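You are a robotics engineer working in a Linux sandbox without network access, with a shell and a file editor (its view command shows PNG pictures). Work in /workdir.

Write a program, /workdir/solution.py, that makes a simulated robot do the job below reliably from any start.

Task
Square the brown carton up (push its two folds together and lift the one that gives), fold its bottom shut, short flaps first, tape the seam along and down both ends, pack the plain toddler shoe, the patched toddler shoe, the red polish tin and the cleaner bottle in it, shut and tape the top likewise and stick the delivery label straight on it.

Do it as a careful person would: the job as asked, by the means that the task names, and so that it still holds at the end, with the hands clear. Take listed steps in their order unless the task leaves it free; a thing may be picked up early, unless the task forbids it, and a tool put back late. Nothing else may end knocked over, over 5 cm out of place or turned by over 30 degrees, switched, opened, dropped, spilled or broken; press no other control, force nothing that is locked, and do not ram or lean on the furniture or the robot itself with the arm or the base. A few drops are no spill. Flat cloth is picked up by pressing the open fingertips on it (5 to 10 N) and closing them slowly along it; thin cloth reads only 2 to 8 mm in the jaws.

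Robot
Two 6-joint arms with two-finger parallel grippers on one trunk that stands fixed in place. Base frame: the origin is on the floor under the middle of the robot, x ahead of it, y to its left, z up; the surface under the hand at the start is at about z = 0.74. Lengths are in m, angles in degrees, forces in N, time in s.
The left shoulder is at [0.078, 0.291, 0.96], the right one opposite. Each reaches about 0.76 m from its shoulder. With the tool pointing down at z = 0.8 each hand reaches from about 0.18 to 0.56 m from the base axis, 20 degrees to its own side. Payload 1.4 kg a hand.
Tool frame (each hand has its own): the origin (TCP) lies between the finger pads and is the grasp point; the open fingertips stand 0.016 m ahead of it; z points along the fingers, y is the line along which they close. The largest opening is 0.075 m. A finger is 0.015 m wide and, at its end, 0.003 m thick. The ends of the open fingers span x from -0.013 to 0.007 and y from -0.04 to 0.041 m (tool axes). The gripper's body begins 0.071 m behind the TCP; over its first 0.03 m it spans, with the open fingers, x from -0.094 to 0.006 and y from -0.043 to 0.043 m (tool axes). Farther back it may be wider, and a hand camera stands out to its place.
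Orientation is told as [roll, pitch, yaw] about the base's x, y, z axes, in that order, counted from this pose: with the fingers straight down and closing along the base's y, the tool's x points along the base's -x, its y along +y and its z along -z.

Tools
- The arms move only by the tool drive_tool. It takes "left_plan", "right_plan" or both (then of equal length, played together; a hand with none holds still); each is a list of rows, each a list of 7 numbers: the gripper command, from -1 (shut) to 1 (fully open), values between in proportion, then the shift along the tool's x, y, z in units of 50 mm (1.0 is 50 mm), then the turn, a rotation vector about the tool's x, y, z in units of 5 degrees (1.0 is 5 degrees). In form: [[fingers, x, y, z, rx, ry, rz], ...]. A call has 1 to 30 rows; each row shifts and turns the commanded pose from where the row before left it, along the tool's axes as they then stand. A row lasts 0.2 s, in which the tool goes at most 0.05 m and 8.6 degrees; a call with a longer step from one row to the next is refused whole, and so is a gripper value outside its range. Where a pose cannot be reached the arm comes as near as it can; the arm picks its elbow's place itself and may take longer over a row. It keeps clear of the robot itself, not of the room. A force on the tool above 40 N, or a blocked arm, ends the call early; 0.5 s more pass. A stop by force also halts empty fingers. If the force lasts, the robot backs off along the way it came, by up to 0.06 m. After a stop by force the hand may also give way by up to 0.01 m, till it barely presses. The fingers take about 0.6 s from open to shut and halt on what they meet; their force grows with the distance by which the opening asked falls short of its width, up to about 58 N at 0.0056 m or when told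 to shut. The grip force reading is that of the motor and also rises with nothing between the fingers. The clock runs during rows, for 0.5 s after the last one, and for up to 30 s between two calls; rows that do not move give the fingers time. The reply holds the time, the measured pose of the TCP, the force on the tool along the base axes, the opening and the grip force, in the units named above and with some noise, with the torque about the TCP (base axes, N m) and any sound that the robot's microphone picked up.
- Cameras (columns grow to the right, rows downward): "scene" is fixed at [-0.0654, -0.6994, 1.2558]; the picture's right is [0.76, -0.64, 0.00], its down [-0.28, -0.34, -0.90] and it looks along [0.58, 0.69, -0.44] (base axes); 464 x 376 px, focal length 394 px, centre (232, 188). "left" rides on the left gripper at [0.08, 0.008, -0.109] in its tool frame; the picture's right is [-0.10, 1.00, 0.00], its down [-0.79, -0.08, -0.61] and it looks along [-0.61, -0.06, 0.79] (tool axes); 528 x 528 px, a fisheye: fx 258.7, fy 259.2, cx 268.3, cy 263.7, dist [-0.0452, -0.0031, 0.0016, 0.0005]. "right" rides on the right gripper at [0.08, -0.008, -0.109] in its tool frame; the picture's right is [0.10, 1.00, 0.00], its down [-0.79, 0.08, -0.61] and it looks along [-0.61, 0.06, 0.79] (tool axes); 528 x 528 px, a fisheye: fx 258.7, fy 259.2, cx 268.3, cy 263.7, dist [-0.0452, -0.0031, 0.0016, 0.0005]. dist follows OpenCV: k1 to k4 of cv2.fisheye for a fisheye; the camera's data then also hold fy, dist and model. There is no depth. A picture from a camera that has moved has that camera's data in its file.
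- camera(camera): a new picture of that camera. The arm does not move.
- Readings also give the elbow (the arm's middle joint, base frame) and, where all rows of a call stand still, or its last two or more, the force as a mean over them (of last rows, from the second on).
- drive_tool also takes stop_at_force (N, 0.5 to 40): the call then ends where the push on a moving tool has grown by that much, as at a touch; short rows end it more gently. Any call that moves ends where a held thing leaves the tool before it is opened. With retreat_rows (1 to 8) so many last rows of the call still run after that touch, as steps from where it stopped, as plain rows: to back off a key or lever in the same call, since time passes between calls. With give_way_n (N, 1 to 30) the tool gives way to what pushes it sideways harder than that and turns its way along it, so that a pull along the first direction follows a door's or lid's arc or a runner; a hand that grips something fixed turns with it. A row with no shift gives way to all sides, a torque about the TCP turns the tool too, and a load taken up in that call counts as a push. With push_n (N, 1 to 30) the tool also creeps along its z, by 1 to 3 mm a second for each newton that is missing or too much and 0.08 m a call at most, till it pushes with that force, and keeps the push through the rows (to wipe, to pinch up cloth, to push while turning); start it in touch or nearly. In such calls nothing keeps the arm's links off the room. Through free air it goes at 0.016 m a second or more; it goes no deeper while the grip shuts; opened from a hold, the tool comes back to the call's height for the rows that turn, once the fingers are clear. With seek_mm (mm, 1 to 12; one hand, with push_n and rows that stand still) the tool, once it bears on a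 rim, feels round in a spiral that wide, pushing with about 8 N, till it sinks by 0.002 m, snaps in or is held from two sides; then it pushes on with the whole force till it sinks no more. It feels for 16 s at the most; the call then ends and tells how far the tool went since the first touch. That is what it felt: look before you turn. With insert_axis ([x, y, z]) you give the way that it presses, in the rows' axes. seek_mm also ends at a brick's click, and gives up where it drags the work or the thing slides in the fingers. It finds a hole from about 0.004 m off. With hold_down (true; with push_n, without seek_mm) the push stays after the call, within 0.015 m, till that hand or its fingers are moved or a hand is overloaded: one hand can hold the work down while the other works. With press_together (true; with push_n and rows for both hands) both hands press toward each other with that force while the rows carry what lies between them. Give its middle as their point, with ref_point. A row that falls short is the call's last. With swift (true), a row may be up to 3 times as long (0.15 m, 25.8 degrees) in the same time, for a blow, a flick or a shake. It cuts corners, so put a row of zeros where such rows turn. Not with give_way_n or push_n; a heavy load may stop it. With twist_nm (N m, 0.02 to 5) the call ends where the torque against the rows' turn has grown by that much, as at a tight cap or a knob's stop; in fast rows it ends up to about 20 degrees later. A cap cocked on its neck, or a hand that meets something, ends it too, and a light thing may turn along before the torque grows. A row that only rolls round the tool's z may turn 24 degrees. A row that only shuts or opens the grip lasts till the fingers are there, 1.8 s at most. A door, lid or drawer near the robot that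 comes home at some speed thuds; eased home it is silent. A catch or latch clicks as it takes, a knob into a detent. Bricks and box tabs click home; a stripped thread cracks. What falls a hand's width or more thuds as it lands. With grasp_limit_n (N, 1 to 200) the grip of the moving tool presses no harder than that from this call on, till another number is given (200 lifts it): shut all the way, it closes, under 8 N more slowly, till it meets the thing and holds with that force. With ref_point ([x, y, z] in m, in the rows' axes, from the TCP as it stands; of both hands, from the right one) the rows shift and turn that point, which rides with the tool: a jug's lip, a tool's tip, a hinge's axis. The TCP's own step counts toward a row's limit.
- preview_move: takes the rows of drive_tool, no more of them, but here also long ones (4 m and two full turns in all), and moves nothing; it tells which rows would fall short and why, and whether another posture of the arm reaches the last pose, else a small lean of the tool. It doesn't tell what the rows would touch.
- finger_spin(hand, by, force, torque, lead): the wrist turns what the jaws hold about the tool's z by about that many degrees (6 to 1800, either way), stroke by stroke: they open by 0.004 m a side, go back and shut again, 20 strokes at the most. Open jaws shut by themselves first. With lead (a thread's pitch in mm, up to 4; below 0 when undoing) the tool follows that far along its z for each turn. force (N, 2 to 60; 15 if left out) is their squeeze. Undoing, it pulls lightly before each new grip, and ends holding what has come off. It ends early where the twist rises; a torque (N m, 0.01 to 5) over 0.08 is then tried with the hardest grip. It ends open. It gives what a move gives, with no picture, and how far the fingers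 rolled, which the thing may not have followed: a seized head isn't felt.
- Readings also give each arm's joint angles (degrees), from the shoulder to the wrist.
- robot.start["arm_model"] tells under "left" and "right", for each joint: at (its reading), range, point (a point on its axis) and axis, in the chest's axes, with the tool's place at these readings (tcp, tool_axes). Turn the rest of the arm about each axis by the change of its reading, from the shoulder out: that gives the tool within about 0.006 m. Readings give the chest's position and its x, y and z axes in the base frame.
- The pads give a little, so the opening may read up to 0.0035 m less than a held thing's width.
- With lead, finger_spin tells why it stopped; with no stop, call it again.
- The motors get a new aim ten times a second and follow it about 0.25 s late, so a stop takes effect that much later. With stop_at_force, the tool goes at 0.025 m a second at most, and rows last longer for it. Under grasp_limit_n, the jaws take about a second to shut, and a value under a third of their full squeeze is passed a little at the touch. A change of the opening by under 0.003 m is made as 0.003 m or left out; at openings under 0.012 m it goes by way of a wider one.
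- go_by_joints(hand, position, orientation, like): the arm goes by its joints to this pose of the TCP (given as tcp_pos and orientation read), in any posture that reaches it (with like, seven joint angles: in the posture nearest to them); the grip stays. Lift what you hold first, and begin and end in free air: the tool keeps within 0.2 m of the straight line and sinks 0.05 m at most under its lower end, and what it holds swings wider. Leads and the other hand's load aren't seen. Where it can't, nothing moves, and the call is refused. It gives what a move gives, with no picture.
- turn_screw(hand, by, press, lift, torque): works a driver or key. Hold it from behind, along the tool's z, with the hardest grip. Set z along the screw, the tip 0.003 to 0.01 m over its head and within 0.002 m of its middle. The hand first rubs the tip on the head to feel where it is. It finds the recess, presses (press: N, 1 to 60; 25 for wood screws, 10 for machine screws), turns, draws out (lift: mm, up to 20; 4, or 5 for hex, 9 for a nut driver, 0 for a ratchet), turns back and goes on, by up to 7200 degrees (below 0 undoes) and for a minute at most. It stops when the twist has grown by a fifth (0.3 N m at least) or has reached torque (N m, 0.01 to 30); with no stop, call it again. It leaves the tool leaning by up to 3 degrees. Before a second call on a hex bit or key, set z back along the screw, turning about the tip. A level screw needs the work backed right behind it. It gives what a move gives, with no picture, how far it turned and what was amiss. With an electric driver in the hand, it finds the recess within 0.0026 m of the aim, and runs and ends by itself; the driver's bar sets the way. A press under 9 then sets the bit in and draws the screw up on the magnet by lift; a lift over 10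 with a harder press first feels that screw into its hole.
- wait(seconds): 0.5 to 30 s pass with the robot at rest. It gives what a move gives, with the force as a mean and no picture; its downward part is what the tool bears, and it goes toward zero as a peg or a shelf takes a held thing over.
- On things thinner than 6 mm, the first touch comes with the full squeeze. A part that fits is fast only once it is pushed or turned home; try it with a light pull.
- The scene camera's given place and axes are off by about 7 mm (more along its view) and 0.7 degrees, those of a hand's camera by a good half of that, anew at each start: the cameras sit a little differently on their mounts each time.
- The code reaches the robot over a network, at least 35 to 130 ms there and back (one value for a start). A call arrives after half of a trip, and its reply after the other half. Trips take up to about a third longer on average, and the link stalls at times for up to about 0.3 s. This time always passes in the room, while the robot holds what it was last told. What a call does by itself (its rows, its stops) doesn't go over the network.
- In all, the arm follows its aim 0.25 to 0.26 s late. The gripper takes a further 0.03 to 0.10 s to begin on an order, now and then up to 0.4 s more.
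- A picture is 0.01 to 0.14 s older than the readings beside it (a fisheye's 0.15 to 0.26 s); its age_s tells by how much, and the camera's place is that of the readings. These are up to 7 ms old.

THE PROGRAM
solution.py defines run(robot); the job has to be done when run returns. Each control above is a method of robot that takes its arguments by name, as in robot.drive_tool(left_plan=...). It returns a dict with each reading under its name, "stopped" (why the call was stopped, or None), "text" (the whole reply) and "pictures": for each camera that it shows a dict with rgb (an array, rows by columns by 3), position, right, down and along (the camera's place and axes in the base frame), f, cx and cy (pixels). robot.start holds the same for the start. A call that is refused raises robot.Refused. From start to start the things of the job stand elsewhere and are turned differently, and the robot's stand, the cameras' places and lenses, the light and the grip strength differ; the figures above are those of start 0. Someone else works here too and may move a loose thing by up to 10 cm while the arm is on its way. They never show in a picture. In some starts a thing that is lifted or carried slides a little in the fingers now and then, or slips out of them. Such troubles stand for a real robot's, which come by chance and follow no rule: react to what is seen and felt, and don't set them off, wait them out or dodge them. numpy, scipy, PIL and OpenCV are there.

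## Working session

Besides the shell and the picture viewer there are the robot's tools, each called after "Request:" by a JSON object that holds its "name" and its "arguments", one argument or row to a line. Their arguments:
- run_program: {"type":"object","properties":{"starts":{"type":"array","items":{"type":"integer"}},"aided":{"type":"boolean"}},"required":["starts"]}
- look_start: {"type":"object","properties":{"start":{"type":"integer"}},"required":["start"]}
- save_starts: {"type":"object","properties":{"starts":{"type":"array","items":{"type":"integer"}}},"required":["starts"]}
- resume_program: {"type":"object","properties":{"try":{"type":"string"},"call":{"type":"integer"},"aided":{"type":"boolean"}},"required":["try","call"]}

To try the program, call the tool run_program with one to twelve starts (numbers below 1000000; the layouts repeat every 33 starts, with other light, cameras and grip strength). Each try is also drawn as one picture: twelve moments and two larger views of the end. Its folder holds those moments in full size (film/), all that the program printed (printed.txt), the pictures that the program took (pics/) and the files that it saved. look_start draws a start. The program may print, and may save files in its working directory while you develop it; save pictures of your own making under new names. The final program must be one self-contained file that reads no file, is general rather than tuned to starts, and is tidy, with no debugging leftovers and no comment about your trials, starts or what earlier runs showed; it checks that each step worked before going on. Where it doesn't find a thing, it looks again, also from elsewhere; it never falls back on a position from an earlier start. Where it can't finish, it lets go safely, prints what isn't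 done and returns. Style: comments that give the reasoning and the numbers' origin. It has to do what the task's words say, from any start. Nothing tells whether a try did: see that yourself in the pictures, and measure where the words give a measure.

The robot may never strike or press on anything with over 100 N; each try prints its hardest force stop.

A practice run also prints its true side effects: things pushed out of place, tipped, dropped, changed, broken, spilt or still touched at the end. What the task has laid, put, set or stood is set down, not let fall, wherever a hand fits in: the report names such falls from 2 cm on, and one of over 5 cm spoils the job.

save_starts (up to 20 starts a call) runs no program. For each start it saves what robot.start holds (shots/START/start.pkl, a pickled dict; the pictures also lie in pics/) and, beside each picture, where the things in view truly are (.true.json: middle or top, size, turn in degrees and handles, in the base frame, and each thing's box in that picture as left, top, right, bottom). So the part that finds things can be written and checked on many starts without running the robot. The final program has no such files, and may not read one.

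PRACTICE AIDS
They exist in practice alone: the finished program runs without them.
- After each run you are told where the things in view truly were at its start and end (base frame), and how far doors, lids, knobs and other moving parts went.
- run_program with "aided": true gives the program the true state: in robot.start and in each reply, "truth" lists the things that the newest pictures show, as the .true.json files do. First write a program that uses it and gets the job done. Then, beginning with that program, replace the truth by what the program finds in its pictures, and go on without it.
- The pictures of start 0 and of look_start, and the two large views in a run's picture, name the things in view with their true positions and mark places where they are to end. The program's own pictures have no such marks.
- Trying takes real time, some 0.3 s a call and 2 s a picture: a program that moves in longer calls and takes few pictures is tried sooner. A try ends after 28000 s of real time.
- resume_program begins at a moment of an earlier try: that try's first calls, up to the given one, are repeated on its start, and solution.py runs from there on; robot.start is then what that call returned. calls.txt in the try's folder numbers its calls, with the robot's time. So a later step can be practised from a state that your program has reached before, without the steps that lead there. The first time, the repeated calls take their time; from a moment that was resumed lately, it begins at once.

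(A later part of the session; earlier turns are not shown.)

```bash
cd /workdir; cat src/dev.py src/expbase.py src/exp.py src/resume.py go.py last.sh dry.py
```

```text
# ---- development only ----
import pickle
np.set_printoptions(precision=4, suppress=True, linewidth=200)
LOG = open("log.txt", "w")
def log(*a):
    print(*a, file=LOG, flush=True)
JLOG = []; STATES = {}
def flat(x):
    if isinstance(x, Pose): return ("__pose", x.p, x.r, x.push)
    if isinstance(x, dict): return {k: flat(v) for k, v in x.items()}
    if isinstance(x, list): return [flat(v) for v in x]
    return x
def unflat(x):
    if isinstance(x, tuple) and len(x) == 4 and isinstance(x[0], str) and x[0] == "__pose": return Pose(*x[1:])
    if isinstance(x, dict): return {k: unflat(v) for k, v in x.items()}
    if isinstance(x, list): return [unflat(v) for v in x]
    return x
class Spy:
    verbose = True
    def __init__(s, robot):
        s.robot, s.start, s.Refused, s.n, s.truth, s.rig = robot, robot.start, robot.Refused, 0, {}, None
        s.note(robot.start)
    def note(s, r):
        s.now = {t["name"].replace("brown carton ", ""): t for t in r.get("truth") or []}
        s.truth.update(s.now)
    def angles(s):
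        out = ""
        for n, t in sorted(s.now.items()):
            if "now" in t and (abs(t["now"]) > 1 and n != "back wall"): out += " %s=%g" % ("".join(w[:2] if i == 0 else w[0] for i, w in enumerate(n.split())), t["now"])
        c = s.now.get("brown carton")
        if c: out += " C%s y%.0f t%.0f" % (c["centre"], c["yaw"], c["tilt"])
        return out
    def __getattr__(s, name):
        def call(**k):
            r = getattr(s.robot, name)(**k); s.n += 1; s.note(r)
            if name == "camera":
                log("#%d cam %s" % (s.n, k["camera"]), s.angles())
            else:
                if name == "wait": k = {"left_plan": 1, "right_plan": 1}
                t = "#%d t%.0f" % (s.n, r["clock"])
                for h in HANDS:
                    if h + "_plan" in k:
                        t += " %s%s F%s o%.0f" % (h[0].upper(), np.round(r[h + "_tcp_pos"], 3).tolist(), np.round(r[h + "_ft_force"]).astype(int).tolist(), r[h + "_opening"] * 1000)
                        if s.rig: t += " e%s" % np.round((r[h + "_tcp_pos"] - s.rig.aim[h].p) * 1000).astype(int).tolist()
                if s.rig:
                    for h in HANDS:
                        a = s.rig.aim[h]
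                        JLOG.append((s.n, h, joints_for(h, a.p, a.r), np.delete(r[h + "_joint angles"], 2), r.get(h + "_mean force", r[h + "_ft_force"]), r[h + "_ft_torque"]))
                    pickle.dump(JLOG, open("jlog.pkl", "wb"))
                    pass
                extra = [l for l in r["text"].split("\n") if not l.startswith(("clock", "left_", "right_", "chest", "left joints", "right joints", "truth"))]
                log(t, *[e[:110] for e in extra], s.angles() if s.verbose else "")
            if s.rig:
                STATES[s.n] = pickle.dumps(flat({**{k: v for k, v in s.rig.__dict__.items() if k not in ("robot", "reply")}, "_truth": s.truth}))
                pickle.dump(STATES, open("states.pkl", "wb"))
            return r
        return call
def save_state(name, **k):
    pickle.dump(k, open(name + ".pkl", "wb"))
def pointing(hand_yaw, lean_dir, lean, ahead=0):
    """fingers down at yaw, then the hand's body leans toward lean_dir by lean degrees"""
    return rot(np.cross(UP, lean_dir), lean) @ rot_z(hand_yaw) @ rot([0, 1, 0], -ahead) @ FINGERS_DOWN
def tip(p, R): return Pose(np.array(p) - 0.016 * R[:, 2] + 0.004 * R[:, 0], R)
def start0(robot):
    spy = Spy(robot); rig = Rig(spy); spy.rig = rig
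    rig.offset = {"left": vec(0.2, 0.2, 0.2, 1.0, -0.33, -0.35), "right": vec(0.07, 0.1, 0.3, 1.9, 1.38, -1.2)}
    rig.goal = {h: rig.pose(h) for h in HANDS}
    if RESUME:
        spy.n = RESUME[0]; rig.__dict__.update(unflat(pickle.loads(RESUME[1]))); spy.truth = {**rig.__dict__.pop('_truth', {}), **spy.truth}
    return spy, rig
def run(robot):
    try: exp(*start0(robot))
    except Trouble as t: log("TROUBLE", t)
def cs(a): return math.cos(math.radians(a)), math.sin(math.radians(a))
def carton_frame(spy):
    c = spy.truth["inside"]; e = vec(*cs(c["yaw"]), 0); f = np.cross(UP, e)
    mid = vec(c["top"][0], c["top"][1], 0.74) + 0.049*f
    return mid, e, f
ROLLER = vec(0.227, -0.036, 0)
def gun_pose(c, s, along, z, beta):
    u = -(s * cs(beta)[0] + UP * cs(beta)[1]); v = -(s * cs(beta)[1] - UP * cs(beta)[0])
    R = np.column_stack([u, v, np.cross(u, v)])
    return Pose(vec(c[0], c[1], 0) + s * along + UP * z - R @ ROLLER, R)
def gun_grip(flip, u0, gamma=0, w=0.0):
    z = vec(cs(gamma)[1], 0, -cs(gamma)[0]); x = vec(cs(gamma)[0], 0, cs(gamma)[1]) * (1 if flip else -1)
    return Pose((u0, 0, w), tool_axes(z, x))
L,W=.24,.17
def corners(c,yaw,th):
    e=vec(*cs(yaw),0); g=vec(*cs(yaw+th),0); c=vec(c[0],c[1],0)
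    A=c-L/2*e-W/2*g
    return A,A+L*e,A+L*e+W*g,A+W*g,e,g
def pinch(p,along,tilt,flip=-1):
    z=-UP*cs(tilt)[0]+along*cs(tilt)[1]
    return Pose(p,tool_axes(z,along*flip))
def standing(spy):
    c=spy.truth["brown carton"]; th=spy.now.get("left wall",spy.now.get("right wall"))["now"]
    return vec(*c["centre"][:2],0)+W/2*vec(*cs(c["yaw"]+th),0), c["yaw"], th
def touch(rig, h, way, dist, N=8):
    rig.move(speed=0.008, stop_at_force=N, **{h: rig.goal[h].shifted(way*dist)})
    log("touch", h, rig.pose(h).at(FINGERTIP))
def poke(p, inward, lean, ahead=0):
    """closed fingertips: lowest corner on p, body leaning away from inward"""
    z = -UP*cs(lean)[0] + inward*cs(lean)[1]
    R = tool_axes(z, -np.cross(UP, inward)*np.sign(np.cross(UP, inward)[0])) @ rot([0,1,0], -ahead)
    return Pose(p - R@FINGERTIP + UP*0.003*abs(cs(lean)[1]), R)
def wall_grip(hand, tau, toe, cam):
    """tool axes in the box frame (x forward, y left, z up): tau off the wall normal, toe below the horizontal"""
    n = vec(0,-SIDE[hand],0); t = vec(cs(toe)[0],0,-cs(toe)[1])
    return tool_axes(n*cs(tau)[0]+t*cs(tau)[1], n*cam)
GRIPS = {"left": (35, 28, -1), "right": (45, 10, 1)}
def on_wall(hand, box, at, gap=0.0, N=0.0, grips=GRIPS):
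    tau, toe, cam = grips[hand]; R = wall_grip(hand, tau, toe, cam)
    corner = vec(0.001 if cam > 0 else -0.008, 0, 0.016)
    return (box @ Pose(vec(at[0], (0.124+gap)*SIDE[hand], at[1]) - R@corner, R)).pressing(-N*SIDE[hand]*box.r[:,1])
def quarter(spy, rig, box, at, c1, yaw1, half, N=6):
    """box: level frame at the walls' middle; half: (forward, down) extents"""
    rig.fingers(left=0.06, right=0.06)
    rig.swing(**{h: on_wall(h, box, at, 0.04).shifted(0.10*UP) for h in HANDS})
    rig.move(speed=0.1, **{h: on_wall(h, box, at, 0.025) for h in HANDS}); rig.settle(*HANDS, times=1)
    rig.move(speed=0.03, rest=2, **{h: [on_wall(h, box, at), on_wall(h, box, at, 0, N)] for h in HANDS})
    spy.camera(camera="scene")
    yaw0 = heading(box.r[:,0]); path = []
    for s, lift in [(0, 0.015)]+[(s, 0.015) for s in np.linspace(0, 1, 10)[1:]]+[(1, 0.0)]:
        a = 90*s; p = box.p + (vec(*c1, 0)-box.p)*s
        p[2] = 0.74 + half[0]*cs(a)[1] + half[1]*cs(a)[0] + lift
        path.append(Pose(p, rot_z(yaw0+(yaw1-yaw0)*s) @ rot([0,1,0], a)))
    for part in (path[:6], path[6:11], path[11:]):
        rig.move(speed=0.06, spin=25, rest=2, **{h: [on_wall(h, b, at, 0, N) for b in part] for h in HANDS})
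        spy.camera(camera="scene")
    rig.move(speed=0.04, **{h: [on_wall(h, path[-1], at), on_wall(h, path[-1], at, 0.04)] for h in HANDS})
    spy.camera(camera="scene")
def flap_pinch(box, skew, cam, side=0.0, bend=0.0, depth=0.014):
    """box: x = tube axis away from the pinched end, z toward the pinched flap"""
    z = vec(cs(skew)[0], cs(skew)[1], 0); R = tool_axes(z, vec(0,cam,0))
    hinge = Pose((-0.0555, side, 0.087), rot([0,1,0], bend))
    return box @ hinge @ Pose((-0.085+depth, 0, 0), R)
def stand_up(spy, rig, box, c1, yaw1):
    h = "right"; G = lambda b, bend, depth=0.014: flap_pinch(b, -8, -1, 0, bend, depth)
    P0 = flap_pinch(box, -8, -1, 0, 0); P0 = Pose(P0.p, G(box, 15).r)
    rig.fingers(right=0.05)
    rig.swing(right=Pose(P0.at([0,0,-0.045]), P0.r).shifted(0.08*UP)); rig.move(right=Pose(P0.at([0,0,-0.045]), P0.r)); rig.settle(h, times=1)
    rig.move(speed=0.06, right=P0); rig.fingers(right=0)
    rig.load[h] = (1.3, FINGERTIP)
    yaw0 = heading(box.r[:,0]); edge = vec(0.1405, 0, -0.089)
    p0 = box.at(edge); p1 = vec(*c1, 0.74) - rot_z(yaw1)@vec(0.089,0,0)
    def at(a, s, lift):
        R = rot_z(yaw0+(yaw1-yaw0)*s) @ rot([0,1,0], a)
        return Pose(p0+(p1-p0)*s+lift*UP-R@edge, R)
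    steps = [(8,0,0,15),(25,0.2,0,15),(42,0.55,0.005,10),(56,0.9,0.015,3),(56,1,0.015,0),(58,1,0,0),(70,1,0,-4),(80,1,0,-9),(90,1,0,-15)]
    for a, s, lift, bend in steps:
        P = G(at(a, s, lift), bend)
        if a >= 70: P = Pose(G(at(a, s, lift), 0).p, P.r)
        if a == 80: rig.fingers(right=0.012); rig.load[h] = (0, FINGERTIP)
        rig.move(speed=0.08, spin=25, right=P, rest=1)
    rig.fingers(right=0.04); rig.move(speed=0.08, right=Pose(P.at([0,0,-0.05]), P.r))
def on_flap(hinge, n, R, ang, r, gap=0.0, corner=vec(-0.008,0,0.016)):
    """tip corner on a flap's outer face; n: inward normal of its wall"""
    d = UP*cs(ang)[0]+n*cs(ang)[1]; out = UP*cs(ang)[1]-n*cs(ang)[0]
    return Pose(hinge+r*d+(0.004+gap)*out-R@corner, R)
def flap_axes(n, lean, ahead, cam=-1):
    g = np.cross(UP, n); g *= np.sign(g[0])
    t = -UP*cs(ahead)[0]+g*cs(ahead)[1]
    return tool_axes(t*cs(lean)[0]+n*cs(lean)[1], n*cam)
def exp(spy, rig):
    c, yaw, th = standing(spy); A,B,C,D,e,g = corners(c,yaw,th); z = 0.9365*UP
    n = {"left": -np.cross(UP,g), "right": np.cross(UP,g)}
    H = {"left": A+0.10*g+z, "right": B+0.10*g+z}
    R = {h: flap_axes(n[h], 28, 22) for h in HANDS}
    F = lambda h, a, gap=0: on_flap(H[h], n[h], R[h], a, 0.058, gap)
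    rig.fingers(left=0, right=0)
    rig.move(right=rig.goal["right"].shifted(vec(-0.03,-0.15,0.01)), left=rig.goal["left"].shifted(vec(-0.05,0.03,0.06)))
    rig.swing(**{h: F(h, 0, 0.035) for h in HANDS}); rig.settle(*HANDS, times=1)
    for part in ((0,15,30), (45,60), (75,90)):
        rig.move(speed=0.05, rest=1, **{h: [F(h, a) for a in part] for h in HANDS})
        spy.camera(camera="scene")
    rig.move(speed=0.05, rest=3, **{h: [F(h, a) for a in (75,60,45,30)] for h in HANDS})
    rig.move(speed=0.05, rest=1, **{h: [F(h, a) for a in (45,60,75,90,105,120)] for h in HANDS})
    rig.move(speed=0.05, rest=3, **{h: [F(h, a) for a in (105,90,75,60,45)] for h in HANDS})
    rig.move(speed=0.05, rest=1, **{h: [F(h, a) for a in (60,75,90,105,120,135)] for h in HANDS})
    spy.camera(camera="scene")
    rig.move(speed=0.05, rest=3, **{h: [F(h, a) for a in (120,105,90,75,60,45)] for h in HANDS})
    spy.camera(camera="scene")
RESUME = (80, b'\x80\x04\x95(\x16\x00\x00\x00\x00\x00\x00}\x94(\x8c\x06offset\x94}\x94(\x8c\x04left\x94\x8c\x16numpy._core.multiarray\x94\x8c\x0c_reconstruct\x94\x93\x94\x8c\x05numpy\x94\x8c\x07ndarray\x94\x93\x94K\x00\x85\x94C\x01b\x94\x87\x94R\x94(K\x01K\x06\x85\x94h\x07\x8c\x05dtype\x94\x93\x94\x8c\x02f8\x94\x89\x88\x87\x94R\x94(K\x03\x8c\x01<\x94NNNJ\xff\xff\xff\xffJ\xff\xff\xff\xffK\x00t\x94b\x89C0\x9a\x99\x99\x99\x99\x99\xc9?\x9a\x99\x99\x99\x99\x99\xc9?\x9a\x99\x99\x99\x99\x99\xc9?\x00\x00\x00\x00\x00\x00\xf0?\x1f\x85\xebQ\xb8\x1e\xd5\xbfffffff\xd6\xbf\x94t\x94b\x8c\x05right\x94h\x06h\tK\x00\x85\x94h\x0b\x87\x94R\x94(K\x01K\x06\x85\x94h\x13\x89C0\xecQ\xb8\x1e\x85\xeb\xb1?\x9a\x99\x99\x99\x99\x99\xb9?333333\xd3?ffffff\xfe?\x14\xaeG\xe1z\x14\xf6?333333\xf3\xbf\x94t\x94bu\x8c\x04trim\x94}\x94(h\x03h\x06h\tK\x00\x85\x94h\x0b\x87\x94R\x94(K\x01K\x06\x85\x94h\x13\x89C0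]\x07\x1c7;I\xc8\xbf\xf6\xca\xc9\xe24Z\xe7?\x85\x0c\xe3\x04\xaa_\xf1\xbf\x00\x8b\x1f\xb6y\x88\xe4?h\x07P[\xfd_\xd5\xbf*\x935\xe0\xd5 \xd4\xbf\x94t\x94bh\x18h\x06h\tK\x00\x85\x94h\x0b\x87\x94R\x94(K\x01K\x06\x85\x94h\x10\x8c\x02f8\x94\x89\x88\x87\x94R\x94(K\x03h\x14NNNJ\xff\xff\xff\xffJ\xff\xff\xff\xffK\x00t\x94b\x89C0\x08\x84\xf0\xc4\x98\xef\xc0?\x8bKX\x9c\xa6{\xe5?\xaf_\x83\x0e=+\xe9\xbf\xaa\xe8\xeal:`\xeb?\x8d\x14\x9a]AP\xd7?T\xcbX|\x8c\xf9\xe2?\x94t\x94bu\x8c\x03aim\x94}\x94(h\x03(\x8c\x06__pose\x94h\x06h\tK\x00\x85\x94h\x0b\x87\x94R\x94(K\x01K\x03\x85\x94h\x10\x8c\x02f8\x94\x89\x88\x87\x94R\x94(K\x03h\x14NNNJ\xff\xff\xff\xffJ\xff\xff\xff\xffK\x00t\x94b\x89C\x18\xac9\x1d\xff\x89\x90\xdd?\x84\xd4\xeeL\x9cm\xa7?^\xa2{^\x1c_\xed?\x94t\x94bh\x06h\tK\x00\x85\x94h\x0b\x87\x94R\x94(K\x01K\x03K\x03\x86\x94h:\x89CHX\x96\xd4\x99w\xe4\xef\xbf\xb0\xd0\xfa\x00\ne\xb3?\xd1\xa9\xcd\xc8W\xe8\x9f\xbfS\x01\x9c&ho\xb4?4\xc1=4\xe8\x01\xea?\xa8W[g\xf3w\xe2\xbfu&,pu\xd7\x92\xbf$\xe3\xe1\xc5o|\xe2\xbfN\xcf\x99l\x12\x1d\xea\xbf\x94t\x94bh\x06h\tK\x00\x85\x94h\x0b\x87\x94R\x94(K\x01K\x03\x85\x94h:\x89C\x18\x00\x00\x00\x00\x00\x00\x00\x00\x00\x00\x00\x00\x00\x00\x00\x00\x00\x00\x00\x00\x00\x00\x00\x00\x94t\x94bt\x94h\x18(h3h\x06h\tK\x00\x85\x94h\x0b\x87\x94R\x94(K\x01K\x03\x85\x94h-\x89C\x18\xd9\xbaY&Pe\xdc?\xb8\x16\x15Kr\x92\xc1\xbf\x1c\x94\xdc\x82\x00\xe2\xf0?\x94t\x94bh\x06h\tK\x00\x85\x94h\x0b\x87\x94R\x94(K\x01K\x03K\x03\x86\x94h-\x89CH\xbc\xcaC\xa4\t\x07\xc9?\xb7\x88\r\xad\x86\xe9\xed\xbfB\x02=\xdbA\xfc\xd2?\xa7o\x1c\xf2\xc67\xef\xbf\xbbf[\x9cQ\xb0\xcb\xbf\x96\x8f\xc5V\x11\xc6\xa3\xbf\x18G\x19\xf5Y\xab\xb9?\x13\x9fi\xaf\xbe\t\xd2\xbf\\\'\x1c9\xdb\x88\xee\xbf\x94t\x94bh\x06h\tK\x00\x85\x94h\x0b\x87\x94R\x94(K\x01K\x03\x85\x94h-\x89C\x18\x00\x00\x00\x00\x00\x00\x00\x00\x00\x00\x00\x00\x00\x00\x00\x00\x00\x00\x00\x00\x00\x00\x00\x00\x94t\x94bt\x94u\x8c\x04goal\x94}\x94(h\x03(h3h\x06h\tK\x00\x85\x94h\x0b\x87\x94R\x94(K\x01K\x03\x85\x94h\x13\x89C\x18\x1a\xa7\xe7k\xab\x18\xdd?$\xc4g\xba+\x18\xa7?E\xea\x01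;\x96R\xed?\x94t\x94bh\x06h\tK\x00\x85\x94h\x0b\x87\x94R\x94(K\x01K\x03K\x03\x86\x94h\x13\x89CH\xa2\x15\x18\xb4\xd3\xe0\xef\xbfvX\xf0H\xddF\xb2?\x8f\xe3G,Z\x98\xa9\xbf\x07\x81\xc2\xb8\xd6O\xb6?r\xce\x93E\xf5\x1c\xea?\x0e\x0b\x1e\xa9\xdbH\xe2\xbf=.I\xa9\xb0\x07R<xI|\xf8\xbcZ\xe2\xbfG\x87\x15Y~6\xea\xbf\x94t\x94bh\x06h\tK\x00\x85\x94h\x0b\x87\x94R\x94(K\x01K\x03\x85\x94h\x13\x89C\x18\x00\x00\x00\x00\x00\x00\x00\x00\x00\x00\x00\x00\x00\x00\x00\x00\x00\x00\x00\x00\x00\x00\x00\x00\x94t\x94bt\x94h\x18(h3h\x06h\tK\x00\x85\x94h\x0b\x87\x94R\x94(K\x01K\x03\x85\x94h-\x89C\x18<h_w\x9a&\xdc?|7b\x97%q\xc2\xbf\x94"*\x84\x91\xe0\xf0?\x94t\x94bh\x06h\tK\x00\x85\x94h\x0b\x87\x94R\x94(K\x01K\x03K\x03\x86\x94h-\x89CH\xd7p\t\x10WZ\xcc?S&,t=\xdb\xed\xbf]"\x0e\xe2L&\xd2?\xc1F&\xc3:\xe8\xee\xbf\xfe\xff\xff\xff\xff\xff\xcf\xbfSZ`\x15\xb5n\xb1\xbf\xf5&\x85\x0f\x085\xc1?\x94\x06\x93\xc1}\x90\xd0\xbf|R\xe7^\xdb\x9b\xee\xbf\x94t\x94bh\x06h\tK\x00\x85\x94h\x0b\x87\x94R\x94(K\x01K\x03\x85\x94h-\x89C\x18\x00\x00\x00\x00\x00\x00\x00\x00\x00\x00\x00\x00\x00\x00\x00\x00\x00\x00\x00\x00\x00\x00\x00\x00\x94t\x94bt\x94u\x8c\x04grip\x94}\x94(h\x03G\xbf\xf0\x00\x00\x00\x00\x00\x00h\x18G?\xb1\x11\x11\x11\x11\x11\x10u\x8c\x04load\x94}\x94(h\x03G\x00\x00\x00\x00\x00\x00\x00\x00h\x06h\tK\x00\x85\x94h\x0b\x87\x94R\x94(K\x01K\x03\x85\x94h\x13\x89C\x18\xfc\xa9\xf1\xd2Mbp\xbf\x00\x00\x00\x00\x00\x00\x00\x00\xfc\xa9\xf1\xd2Mb\x90?\x94t\x94b\x86\x94h\x18K\x00h\x06h\tK\x00\x85\x94h\x0b\x87\x94R\x94(K\x01K\x03\x85\x94h-\x89C\x18\xfc\xa9\xf1\xd2Mbp\xbf\x00\x00\x00\x00\x00\x00\x00\x00\xfc\xa9\xf1\xd2Mb\x90?\x94t\x94b\x86\x94u\x8c\x05point\x94}\x94(h\x03h\x8ch\x18h\x8cu\x8c\x06_truth\x94}\x94(\x8c\x12plain toddler shoe\x94}\x94(\x8c\x04name\x94\x8c\x12plain toddler shoe\x94\x8c\x06centre\x94]\x94(G?\xd8\xa3\xd7\n=p\xa4G?\xc5?|\xed\x91hsG?\xe8Z\x1c\xac\x081\'e\x8c\x04size\x94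]\x94(G?\xac(\xf5\xc2\x8f\\)G?\xc2n\x97\x8dO\xdf;G?\xa5\x81\x06$\xdd/\x1be\x8c\x03yaw\x94G\xc0V\x00\x00\x00\x00\x00\x00\x8c\x04tilt\x94K\x00\x8c\nfoot_top_z\x94]\x94(G?\xe7\xae\x14z\xe1G\xaeG?\xe9\x06$\xdd/\x1a\xa0eu\x8c\x06inside\x94}\x94(h\x9e\x8c\x13brown carton inside\x94\x8c\x03top\x94]\x94(G?\xd9\xba^5?|\xeeG\xbf\xc3\x12n\x97\x8dO\xdfG?\xed\xca\xc0\x83\x12n\x98eh\xa2]\x94(G?\xcd/\x1a\x9f\xbev\xc9G?\xc49X\x10bM\xd3eh\xa4G\xc0R\xc0\x00\x00\x00\x00\x00u\x8c\x14patched toddler shoe\x94}\x94(h\x9e\x8c\x14patched toddler shoe\x94h\xa0]\x94(G?\xd8\xa3\xd7\n=p\xa4G?\xb2\xf1\xa9\xfb\xe7l\x8bG?\xe8Z\x1c\xac\x081\'eh\xa2]\x94(G?\xac(\xf5\xc2\x8f\\)G?\xc2n\x97\x8dO\xdf;G?\xa5\x81\x06$\xdd/\x1beh\xa4G\xc0V\xc0\x00\x00\x00\x00\x00h\xa5K\x00h\xa6]\x94(G?\xe7\xae\x14z\xe1G\xaeG?\xe9\x06$\xdd/\x1a\xa0eu\x8c\x0ered polish tin\x94}\x94(h\x9e\x8c\x0ered polish tin\x94h\xa0]\x94(G?\xdb\x95\x81\x06$\xdd/G?\xd1\x16\x87+\x02\x0cJG?\xe8\x10bM\xd2\xf1\xaaeh\xa2]\x94(G?\xad\xb2-\x0eV\x04\x19G?\xad\xb2-\x0eV\x04\x19G?\x98\x93t\xbcj~\xfaeh\xa4G@d\xe0\x00\x00\x00\x00\x00h\xa5K\x00h\xa6]\x94(G?\xe7\xae\x14z\xe1G\xaeG?\xe8r\xb0 \xc4\x9b\xa6eu\x8c\x0ecleaner bottle\x94}\x94(h\x9e\x8c\x0ecleaner bottle\x94h\xa0]\x94(G?\xe5\xfb\xe7l\x8bC\x96G?|\xac\x081&\xe9yG?\xe9\x16\x87+\x02\x0cJeh\xa2]\x94(G?\xa3t\xbcj~\xf9\xdbG?\xa3t\xbcj~\xf9\xdbG?\xb6\xc8\xb49X\x10beh\xa4G@Q@\x00\x00\x00\x00\x00h\xa5K\x00h\xa6]\x94(G?\xe7\xae\x14z\xe1G\xaeG?\xea\x87+\x02\x0cI\xbaeu\x8c\x0edelivery label\x94}\x94(h\x9e\x8c\x0edelivery label\x94h\xa0]\x94(G?\xe2\x14z\xe1G\xae\x14G?\xc7\xae\x14z\xe1G\xaeG?\xea\x14z\xe1G\xae\x14eh\xa2]\x94(G?\xb3t\xbcj~\xf9\xdbG?\xbd/\x1a\x9f\xbev\xc9G\x00\x00\x00\x00\x00\x00\x00\x00eh\xa4G\xc0V\x80\x00\x00\x00\x00\x00h\xa5K\x00h\xa6]\x94(G?\xea\x0cI\xba^5?G?\xea\x1c\xac\x081&\xe9eu\x8c\x10left bottom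 flap\x94}\x94(h\x9e\x8c\x1dbrown carton left bottom flap\x94h\xa0]\x94(G?\xd7\xdf;dZ\x1c\xacG\xbf\xa6\x04\x18\x93t\xbcjG?\xef;dZ\x1c\xac\x08e\x8c\x07handles\x94]\x94]\x94(G?\xd9\x99\x99\x99\x99\x99\x9aG\xbf\xa3\xf7\xce\xd9\x16\x87+G?\xf0-\x0eV\x04\x18\x93ea\x8c\x05moves\x94\x8c\x05turns\x94\x8c\x04axis\x94]\x94(G?\xef\xae\x14z\xe1G\xaeG?\xc0\xa3\xd7\n=p\xa4G\x00\x00\x00\x00\x00\x00\x00\x00e\x8c\x05pivot\x94]\x94(G?\xd7\xdf;dZ\x1c\xacG\xbf\xa6\x04\x18\x93t\xbcjG?\xed\xdb"\xd0\xe5`Be\x8c\x03now\x94G\x00\x00\x00\x00\x00\x00\x00\x00\x8c\tshut_open\x94]\x94(G@V\x80\x00\x00\x00\x00\x00G\x00\x00\x00\x00\x00\x00\x00\x00eu\x8c\x11front bottom flap\x94}\x94(h\x9e\x8c\x1ebrown carton front bottom flap\x94h\xa0]\x94(G?\xd4j~\xf9\xdb"\xd1G\xbf\xc6\x04\x18\x93t\xbcjG?\xef\\(\xf5\xc2\x8f\\eh\xca]\x94]\x94(G?\xd3\xc6\xa7\xef\x9d\xb2-G\xbf\xc1&\xe9x\xd4\xfd\xf4G?\xf0=p\xa3\xd7\n=eah\xcd\x8c\x05turns\x94h\xcf]\x94(G\xbf\xd0\xa3\xd7\n=p\xa4G?\xee\xb8Q\xeb\x85\x1e\xb8G\x00\x00\x00\x00\x00\x00\x00\x00eh\xd1]\x94(G?\xd4Z\x1c\xac\x081\'G\xbf\xc6\x04\x18\x93t\xbcjG?\xed\xfb\xe7l\x8bC\x96eh\xd3G?\xe3333333h\xd4]\x94(G@V\x80\x00\x00\x00\x00\x00G\x00\x00\x00\x00\x00\x00\x00\x00eu\x8c\tleft wall\x94}\x94(h\x9e\x8c\x16brown carton left wall\x94h\xa0]\x94(G?\xd7\xdf;dZ\x1c\xacG\xbf\xa6\x04\x18\x93t\xbcjG?\xec1&\xe9x\xd4\xfeeh\xcd\x8c\x05turns\x94h\xcf]\x94(G\x00\x00\x00\x00\x00\x00\x00\x00G\x00\x00\x00\x00\x00\x00\x00\x00G?\xf0\x00\x00\x00\x00\x00\x00eh\xd1]\x94(G?\xdd?|\xed\x91hsG\xbf\xa1hr\xb0 \xc4\x9cG?\xec1&\xe9x\xd4\xfeeh\xd3G@T\x80\x00\x00\x00\x00\x00h\xd4]\x94(G@V\x80\x00\x00\x00\x00\x00G\x00\x00\x00\x00\x00\x00\x00\x00eu\x8c\x10back bottom flap\x94}\x94(h\x9e\x8c\x1dbrown carton back bottom flap\x94h\xa0]\x94(G?\xdf\\(\xf5\xc2\x8f\\G\xbf\xc3\x12n\x97\x8dO\xdfG?\xef\\(\xf5\xc2\x8f\\eh\xca]\x94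]\x94(G?\xdf\xef\x9d\xb2-\x0eVG\xbf\xc7\xef\x9d\xb2-\x0eVG?\xf0=p\xa3\xd7\n=eah\xcd\x8c\x05turns\x94h\xcf]\x94(G?\xd0\xa3\xd7\n=p\xa4G\xbf\xee\xb8Q\xeb\x85\x1e\xb8G\x00\x00\x00\x00\x00\x00\x00\x00eh\xd1]\x94(G?\xdf\\(\xf5\xc2\x8f\\G\xbf\xc3\x12n\x97\x8dO\xdfG?\xed\xfb\xe7l\x8bC\x96eh\xd3G?\xf4\xcc\xcc\xcc\xcc\xcc\xcdh\xd4]\x94(G@V\x80\x00\x00\x00\x00\x00G\x00\x00\x00\x00\x00\x00\x00\x00eu\x8c\x11right bottom flap\x94}\x94(h\x9e\x8c\x1ebrown carton right bottom flap\x94h\xa0]\x94(G?\xdb\xe7l\x8bC\x95\x81G\xbf\xd1\xca\xc0\x83\x12n\x98G?\xef;dZ\x1c\xac\x08eh\xca]\x94]\x94(G?\xda-\x0eV\x04\x18\x93G\xbf\xd1\xfb\xe7l\x8bC\x96G?\xf0-\x0eV\x04\x18\x93eah\xcd\x8c\x05turns\x94h\xcf]\x94(G\xbf\xef\xae\x14z\xe1G\xaeG\xbf\xc0\xa3\xd7\n=p\xa4G\x00\x00\x00\x00\x00\x00\x00\x00eh\xd1]\x94(G?\xdb\xe7l\x8bC\x95\x81G\xbf\xd1\xca\xc0\x83\x12n\x98G?\xed\xdb"\xd0\xe5`Beh\xd3G\x00\x00\x00\x00\x00\x00\x00\x00h\xd4]\x94(G@V\x80\x00\x00\x00\x00\x00G\x00\x00\x00\x00\x00\x00\x00\x00eu\x8c\x0clabel feeder\x94}\x94(h\x9e\x8c\x0clabel feeder\x94h\xa0]\x94(G?\xe2\xe9x\xd4\xfd\xf3\xb6G?\xc7\xae\x14z\xe1G\xaeG?\xe8\xdd/\x1a\x9f\xbeweh\xa2]\x94(G?\xbe\xb8Q\xeb\x85\x1e\xb8G?\xbe5?|\xed\x91hG?\xb3333333eh\xa4G\xc0V\x80\x00\x00\x00\x00\x00h\xa5K\x00h\xa6]\x94(G?\xe7\xae\x14z\xe1G\xaeG?\xea\x14z\xe1G\xae\x14eu\x8c\tback wall\x94}\x94(h\x9e\x8c\x16brown carton back wall\x94h\xa0]\x94(G?\xdf\\(\xf5\xc2\x8f\\G\xbf\xc3\x12n\x97\x8dO\xdfG?\xec1&\xe9x\xd4\xfeeh\xcd\x8c\x05turns\x94h\xcf]\x94(G\x00\x00\x00\x00\x00\x00\x00\x00G\x00\x00\x00\x00\x00\x00\x00\x00G?\xf0\x00\x00\x00\x00\x00\x00eh\xd1]\x94(G?\xe0\xa3\xd7\n=p\xa4G\xbf\xd0\xf5\xc2\x8f\\(\xf6G?\xec1&\xe9x\xd4\xfeeh\xd3G@X\x80\x00\x00\x00\x00\x00h\xd4]\x94(G@V\x80\x00\x00\x00\x00\x00G\x00\x00\x00\x00\x00\x00\x00\x00eu\x8c\rleft top flap\x94}\x94(h\x9e\x8c\x1abrown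 carton left top flap\x94h\xa0]\x94(G?\xd7\xdf;dZ\x1c\xacG\xbf\xa6\x87+\x02\x0cI\xbaG?\xe9/\x1a\x9f\xbev\xc9eh\xca]\x94]\x94(G?\xd7\xdf;dZ\x1c\xacG\xbf\xa6\x87+\x02\x0cI\xbaG?\xe8\x10bM\xd2\xf1\xaaeah\xcd\x8c\x05turns\x94h\xcf]\x94(G\xbf\xef\xae\x14z\xe1G\xaeG\xbf\xc0\xa3\xd7\n=p\xa4G\x00\x00\x00\x00\x00\x00\x00\x00eh\xd1]\x94(G?\xd7\xdf;dZ\x1c\xacG\xbf\xa6\x04\x18\x93t\xbcjG?\xea\x8f\\(\xf5\xc2\x8feh\xd3G?\xf4\xcc\xcc\xcc\xcc\xcc\xcdh\xd4]\x94(G@V\x80\x00\x00\x00\x00\x00G\x00\x00\x00\x00\x00\x00\x00\x00eu\x8c\nright wall\x94}\x94(h\x9e\x8c\x17brown carton right wall\x94h\xa0]\x94(G?\xdb\xe7l\x8bC\x95\x81G\xbf\xd1\xca\xc0\x83\x12n\x98G?\xec1&\xe9x\xd4\xfeeh\xcd\x8c\x05turns\x94h\xcf]\x94(G\x00\x00\x00\x00\x00\x00\x00\x00G\x00\x00\x00\x00\x00\x00\x00\x00G?\xf0\x00\x00\x00\x00\x00\x00eh\xd1]\x94(G?\xd6\x87+\x02\x0cI\xbaG\xbf\xd2^5?|\xed\x91G?\xec1&\xe9x\xd4\xfeeh\xd3G@T\x80\x00\x00\x00\x00\x00h\xd4]\x94(G@V\x80\x00\x00\x00\x00\x00G\x00\x00\x00\x00\x00\x00\x00\x00eu\x8c\x0efront top flap\x94}\x94(\x8c\x04name\x94\x8c\x1bbrown carton front top flap\x94\x8c\x06centre\x94]\x94(G?\xe0\xfd\xf3\xb6E\xa1\xcbG\xbf\xc7\xce\xd9\x16\x87+\x02G?\xe7\xbev\xc8\xb49Xe\x8c\x07handles\x94]\x94]\x94(G?\xe2\x14z\xe1G\xae\x14G\xbf\xc8Q\xeb\x85\x1e\xb8RG?\xe7\xc6\xa7\xef\x9d\xb2-ea\x8c\x05moves\x94\x8c\x05turns\x94\x8c\x04axis\x94]\x94(G\xbf\xbe\xb8Q\xeb\x85\x1e\xb8G\xbf\xef\xae\x14z\xe1G\xaeG\x00\x00\x00\x00\x00\x00\x00\x00e\x8c\x05pivot\x94]\x94(G?\xdf;dZ\x1c\xac\x08G\xbf\xc7+\x02\x0cI\xba^G?\xe7\xbev\xc8\xb49Xe\x8c\x03now\x94G?\xe3333333\x8c\tshut_open\x94]\x94(G@V\x80\x00\x00\x00\x00\x00G\x00\x00\x00\x00\x00\x00\x00\x00eu\x8c\x0cred tape gun\x94}\x94(\x8c\x04name\x94\x8c\x0cred tape gun\x94\x8c\x06centre\x94]\x94(G?\xde\x04\x18\x93t\xbcjG\xbf\xe1O\xdf;dZ\x1dG?\xe8\x9b\xa5\xe3S\xf7\xcfe\x8c\x04size\x94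]\x94(G?\xd3\xa5\xe3S\xf7\xce\xd9G?\xc0\x00\x00\x00\x00\x00\x00G?\xad\xb2-\x0eV\x04\x19e\x8c\x03yaw\x94G@$\x00\x00\x00\x00\x00\x00\x8c\x04tilt\x94K\x00\x8c\nfoot_top_z\x94]\x94(G?\xe7\xae\x14z\xe1G\xaeG?\xe9\x897K\xc6\xa7\xf0e\x8c\x07handles\x94]\x94]\x94(G?\xd8Q\xeb\x85\x1e\xb8RG\xbf\xe2^5?|\xed\x91G?\xe8\x9b\xa5\xe3S\xf7\xcfeau\x8c\x0eright top flap\x94}\x94(\x8c\x04name\x94\x8c\x1bbrown carton right top flap\x94\x8c\x06centre\x94]\x94(G?\xe0Z\x1c\xac\x081\'G\xbf\xd4\x081&\xe9x\xd5G?\xea~\xf9\xdb"\xd0\xe5e\x8c\x07handles\x94]\x94]\x94(G?\xe1x\xd4\xfd\xf3\xb6FG\xbf\xd4Z\x1c\xac\x081\'G?\xea~\xf9\xdb"\xd0\xe5ea\x8c\x05moves\x94\x8c\x05turns\x94\x8c\x04axis\x94]\x94(G\xbf\x84z\xe1G\xae\x14{G\xbf\xb4z\xe1G\xae\x14{G?\xf0\x00\x00\x00\x00\x00\x00e\x8c\x05pivot\x94]\x94(G?\xdd\xf3\xb6E\xa1\xca\xc1G\xbf\xd3\xb6E\xa1\xca\xc0\x83G?\xea~\xf9\xdb"\xd0\xe5e\x8c\x03now\x94G\x00\x00\x00\x00\x00\x00\x00\x00\x8c\tshut_open\x94]\x94(G@V\x80\x00\x00\x00\x00\x00G\x00\x00\x00\x00\x00\x00\x00\x00eu\x8c\rback top flap\x94}\x94(\x8c\x04name\x94\x8c\x1abrown carton back top flap\x94\x8c\x06centre\x94]\x94(G?\xdf+\x02\x0cI\xba^G\xbf\xc3333333G?\xe9/\x1a\x9f\xbev\xc9e\x8c\x07handles\x94]\x94]\x94(G?\xdf+\x02\x0cI\xba^G\xbf\xc3333333G?\xe8\x10bM\xd2\xf1\xaaea\x8c\x05moves\x94\x8c\x05turns\x94\x8c\x04axis\x94]\x94(G\xbf\xd0\xa3\xd7\n=p\xa4G?\xee\xb8Q\xeb\x85\x1e\xb8G\x00\x00\x00\x00\x00\x00\x00\x00e\x8c\x05pivot\x94]\x94(G?\xdf\x1a\x9f\xbev\xc8\xb4G\xbf\xc3333333G?\xea\x8f\\(\xf5\xc2\x8fe\x8c\x03now\x94G?\xb9\x99\x99\x99\x99\x99\x9a\x8c\tshut_open\x94]\x94(G@V\x80\x00\x00\x00\x00\x00G\x00\x00\x00\x00\x00\x00\x00\x00eu\x8c\x0cbrown carton\x94}\x94(h\x9e\x8c\x0cbrown carton\x94h\xa0]\x94(G?\xd4Z\x1c\xac\x081\'G\xbf\xc6\x04\x18\x93t\xbcjG?\xec1&\xe9x\xd4\xfeeh\xa2]\x94(G?\xce\xb8Q\xeb\x85\x1e\xb8G?\xbcj~\xf9\xdb"\xd1G?pbM\xd2\xf1\xa9\xfceh\xa4G\xc0R\xc0\x00\x00\x00\x00\x00h\xa5KZh\xa6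]\x94(G?\xean\x97\x8dO\xdf;G?\xed\xfb\xe7l\x8bC\x96euuu.')
# go.py [run call]: build the experiment (optionally resuming) and dry-run it
import sys,glob,pickle,subprocess
R=None
if len(sys.argv)>1:
    run=glob.glob('runs/'+sys.argv[1]+'*')[0]; n=int(sys.argv[2]); S=pickle.load(open(run+'/states.pkl','rb'))
    R=(n,S[max(k for k in S if k<=n)])
open('src/resume.py','w').write('RESUME = %r\n'%(R,))
subprocess.run('./build.sh src/resume.py src/expbase.py src/exp.py; python3 dry.py; grep TROUBLE /tmp/dry/log.txt',shell=True)
#!/bin/bash
cd /workdir; d=$(ls -td runs/* | head -1); echo $d; sed 's/stops so far.*hardest at//; s/ riw=[0-9.]*//; s/ [a-z]*f=-\?[12]\.[0-9]//g; s/, /,/g' $d/log.txt | cut -c1-${W:-200} | ${F:-cat}; [ -n "$1" ] && python3 show.py - "$@"
# dry-run against an ideal kinematic robot (checks reach and row limits only)
import pickle,sys,os,numpy as np,copy,glob
src=open('/workdir/solution.py').read()
start=pickle.load(open('/workdir/shots/0/start.pkl','rb'))
import json
start['truth']=sum([ (lambda j: j if isinstance(j,list) else j.get('things',[]))(json.load(open(f))) for f in glob.glob('/workdir/shots/0/**/*.true.json',recursive=True)],[])
os.makedirs('/tmp/dry',exist_ok=True); os.chdir('/tmp/dry')
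ns={}; exec(compile(src,'/workdir/solution.py','exec'),ns); K=type('K',(),{k:staticmethod(v) if callable(v) and not isinstance(v,type) else v for k,v in ns.items() if not k.startswith('__')})
class Fake:
    class Refused(Exception): pass
    def __init__(s): s.start=start; s.r=dict(start); s.r['text']=''; s.r['stopped']=None; s.P={h:K.Pose(start[h+'_tcp_pos'],K.from_rpy(start[h+'_orientation'])) for h in K.HANDS}; s.n=0
    def camera(s,**k): return s.r
    def wait(s,**k): return s.r
    def drive_tool(s,**k):
        s.r=dict(s.r); s.n+=1
        for h in K.HANDS:
            for row in k.get(h+'_plan',[]):
                row=np.array(row); assert np.linalg.norm(row[1:4])<=1 and np.linalg.norm(row[4:])<=8.6/5,row
                s.P[h]=s.P[h]@K.Pose(row[1:4]*0.05,K.Rotation.from_rotvec(np.radians(row[4:]*5)).as_matrix()); s.r[h+'_opening']=(row[0]+1)*0.0375
            s.r[h+'_tcp_pos']=s.P[h].p; s.r[h+'_orientation']=K.to_rpy(s.P[h].r); s.r[h+'_joint angles']=np.insert(K.joints_for(h,s.P[h].p,s.P[h].r),2,0)
        return s.r
if ns.get('RESUME'):
    st=ns['unflat'](pickle.loads(ns['RESUME'][1]))
    for h in K.HANDS: start[h+'_tcp_pos']=st['aim'][h].p; start[h+'_orientation']=K.to_rpy(st['aim'][h].r)
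    start['truth']=list(st.get('_truth',{}).values())
f=Fake(); ns['run'](f); print('dry ok',f.n)
```

```bash
cd /workdir; ./last.sh 4 1.0; cat show.py reach.py; sed -n '/^def exp/,$p' runs/026_start0/solution.py; sed -n '/^def exp/,$p' runs/029_start0/solution.py;  sed -n '/^def exp/,$p' runs/023_start0/solution.py
```

```text
runs/030_start0
#81 t226 L[0.462,0.047,0.917] F[0,0,0] o0 e[0,1,-1] R[0.442,-0.138,1.055] F[-4,-3,-3] o0 e[-1,-1,0]  lew=82 C[0.318,-0.172,0.881] y-75 t90
#82 t227 L[0.413,0.075,0.976] F[6,-1,2] o0 e[1,0,-3] R[0.414,-0.293,1.066] F[4,1,2] o0 e[-2,-3,-2]  lew=82 C[0.318,-0.172,0.881] y-75 t90
#83 t231 L[0.38,0.007,1.007] F[4,-3,3] o0 e[-1,-1,-1] R[0.456,-0.33,1.008] F[3,-1,2] o0 e[-3,-1,-1]  lew=82 C[0.318,-0.172,0.881] y-75 t90
#84 t231 L[0.38,0.008,1.008] F[2,0,0] o0 e[0,0,-2] R[0.46,-0.329,1.01] F[-3,1,-2] o0 e[-1,-2,0]  lew=82 C[0.318,-0.172,0.881] y-75 t90
#85 t234 L[0.39,-0.046,1.004] F[-3,8,0] o0 e[1,10,-1] R[0.457,-0.272,1.005] F[3,-5,2] o0 e[5,-11,0]  lebf=15.8 lew=81.2 ribf=15.8 C[0.321,-0.171,0.881] y-74 t90
#86 cam scene  lebf=15.8 lew=81.2 ribf=15.8 C[0.321,-0.171,0.881] y-74 t90
#87 t235 L[0.39,-0.054,0.98] F[-4,12,1] o0 e[-1,26,-5] R[0.461,-0.254,0.989] F[3,-8,5] o0 e[11,-17,4]  babf=-5.3 lebf=23.1 lew=81.1 ribf=41.8 C[0.319,-0.187,0.881] y-69 t90
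#88 cam scene  babf=-5.3 lebf=23.1 lew=81.1 ribf=41.8 C[0.319,-0.187,0.881] y-69 t90
#89 t237 L[0.389,-0.062,0.954] F[-1,9,12] o0 e[-4,27,-3] R[0.468,-0.246,0.966] F[1,-8,6] o0 e[19,-19,9]  lebf=23.4 lew=87.2 ribf=75.7 C[0.338,-0.224,0.881] y-64 t90
#90 cam scene  lebf=23.4 lew=87.2 ribf=75.7 C[0.338,-0.224,0.881] y-64 t90
#91 t239 L[0.391,-0.056,1.004] F[3,-4,2] o0 e[3,0,-1] R[0.456,-0.262,1.007] F[-4,1,-1] o0 e[3,-1,2]  lebf=9.5 lew=88 ribf=47.8 C[0.335,-0.236,0.881] y-64 t90
#92 t242 L[0.393,-0.082,0.93] F[-1,1,2] o0 e[1,1,2] R[0.449,-0.237,0.927] F[-3,0,0] o0 e[-1,-4,-1]  lebf=12.5 lew=87.5 ribf=45 C[0.362,-0.266,0.881] y-62 t90
#93 t245 L[0.391,-0.069,0.998] F[2,-3,1] o0 e[1,0,1] R[0.45,-0.25,0.996] F[-2,1,-1] o0 e[-1,-2,-1]  lebf=9.5 lew=87.4 ribf=45 C[0.364,-0.269,0.881] y-62 t90
#94 t248 L[0.39,-0.073,0.913] F[2,-4,1] o0 e[-1,3,-1] R[0.449,-0.244,0.914] F[0,1,2] o0 e[-2,-2,0]  lebf=9.5 lew=87.4 ribf=45 C[0.364,-0.269,0.881] y-62 t90
#95 cam scene  lebf=9.5 lew=87.4 ribf=45 C[0.364,-0.269,0.881] y-62 t90
#96 t251 L[0.392,-0.07,0.995] F[0,0,-1] o0 e[2,-1,-2] R[0.45,-0.249,0.997] F[-3,1,-2] o0 e[-1,-2,0]  lebf=9.5 lew=87.2 ribf=45 C[0.364,-0.271,0.881] y-61 t90
#97 cam scene  lebf=9.5 lew=87.2 ribf=45 C[0.364,-0.271,0.881] y-61 t90
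runs/030_start0 6
import sys,glob,os
from mont import *
# show.py run [pattern|indices...] 
run=sorted(glob.glob('runs/*'+sys.argv[1]+'*'))[-1] if sys.argv[1]!='-' else max(glob.glob('runs/*'),key=os.path.getmtime)
fs=[f for f in sorted(glob.glob(run+'/pics/*.png')) if not os.path.basename(f).startswith('000')]
a=sys.argv[2:]
cols=int(a[0]) if a else 4; sc=float(a[1]) if len(a)>1 else 0.8
if len(a)>2:
    if a[2] in('scene','left','right'): fs=[f for f in fs if a[2] in f]; a=a[1:]
    if len(a)>2: fs=eval('fs['+a[2]+']') if ':' in a[2] else [fs[int(i)] for i in a[2].split(',')]
print(run,len(fs))
mont([cv2.imread(f) for f in fs],cols,'v/m1.png',sc,[os.path.basename(f)[:-4] for f in fs])
exec(open('/workdir/src/kin.py').read()); exec(open('/workdir/src/cam.py').read()); exec(open('/workdir/src/rig.py').read())
np.set_printoptions(precision=3, suppress=True, linewidth=200)
def cs(a): return math.cos(math.radians(a)), math.sin(math.radians(a))
def exp(spy, rig):
    mid = vec(0.470,-0.125,0.74); e = vec(*cs(-96),0)
    def R(th, N, extra=0):
        A, B = mid-0.12*e, mid+0.12*e
        c = B + 0.17*(e*cs(th)[0]+UP*cs(th)[1]); d = unit(c-A); lean = math.degrees(math.asin(d[2]))*0.7
        z = -UP*cs(lean)[0] + e*cs(lean)[1]
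        return poke(c + (0.008+extra)*d + z*0.012, -e, -lean, 18).pressing(-N*d)
    by = vec(-0.04,-0.07,0); mid = mid+by
    rig.move(speed=0.05, left=[rig.goal["left"].shifted(0.002*UP), rig.goal["left"].shifted(by+0.002*UP)], right=[rig.goal["right"], R(82, 3)], rest=2)
    rig.move(speed=0.04, right=R(95, 2), rest=2)
    spy.camera(camera="scene")
    rig.move(speed=0.08, left=[rig.goal["left"].shifted(-0.03*e+0.03*UP), rig.goal["left"].shifted(-0.12*e+0.16*UP)])
    for th in (105, 120, 135, 150):
        rig.move(speed=0.04, right=R(th, 1.5), rest=2)
    spy.camera(camera="scene")
    rig.move(speed=0.05, right=[R(th, 0) for th in (140, 125, 110, 95)]+[R(90,0,0.01)], rest=2)
    rig.move(speed=0.03, right=R(90,0,0.04), rest=2)
    spy.camera(camera="scene")
def exp(spy, rig):
    box = Pose((0.432,-0.181,0.829), rot_z(-7))
    rig.move(right=rig.goal["right"].shifted(vec(0,-0.03,0.03)))
    stand_up(spy, rig, box, (0.37,-0.17), 15)
    spy.camera(camera="scene"); spy.camera(camera="right")
def exp(spy, rig):
    mid, e, f = carton_frame(spy)
    A, B, C = mid-0.12*e, mid+0.12*e, mid+0.29*e
    rig.fingers(left=0, right=0)
    rig.swing(left=poke(A-0.012*e+0.06*UP, e, 35), right=poke(C+0.02*e+0.06*UP, -e, 0))
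    rig.move(speed=0.06, left=poke(A-0.012*e+0.012*UP, e, 35), right=poke(C+0.02*e+0.012*UP, -e, 0)); rig.settle("left", "right")
    touch(rig, "left", -UP, 0.025); zl = rig.pose("left").at(FINGERTIP)[2]-0.0017-0.74
    touch(rig, "right", -UP, 0.025); zr = rig.pose("right").at(FINGERTIP)[2]-0.74
    rig.move(speed=0.02, left=[poke(A-0.012*e+(zl+0.002)*UP, e, 35), poke(A+0.0*e+(zl+0.002)*UP, e, 35), poke(A+0.0*e+(zl+0.0005)*UP, e, 35)], right=poke(C+0.02*e+(zr+0.004)*UP, -e, 0), rest=2)
    spy.camera(camera="scene")
    def R(th, N, extra=0):
        c = B + 0.17*(e*cs(th)[0]+UP*cs(th)[1]); d = unit(c-A); lean = math.degrees(math.asin(d[2]))
        z = -UP*cs(lean)[0] + e*cs(lean)[1]
        return poke(c + (0.008+extra)*d + z*min(0.012, 0.002+th*0.001) + zr*UP, -e, -lean).pressing(-N*d)
    for th, N in ((2, 0), (2, 5), (8, 5), (14, 5), (14, 8), (14, 11), (14, 14), (20, 14), (25, 10), (35, 7), (50, 6), (70, 5), (90, 5)):
        rig.move(speed=0.04, right=R(th, N), rest=2); log("   ", th, N, spy.now.get("brown carton",{}).get("tilt"))
    spy.camera(camera="scene")
    spy.wait(seconds=30)
    spy.camera(camera="scene")
    for th, N in ((80, 3), (60, 2), (40, 1), (20, 0), (10, 0)):
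        rig.move(speed=0.06, right=R(th, N), rest=2)
    spy.camera(camera="scene")
```

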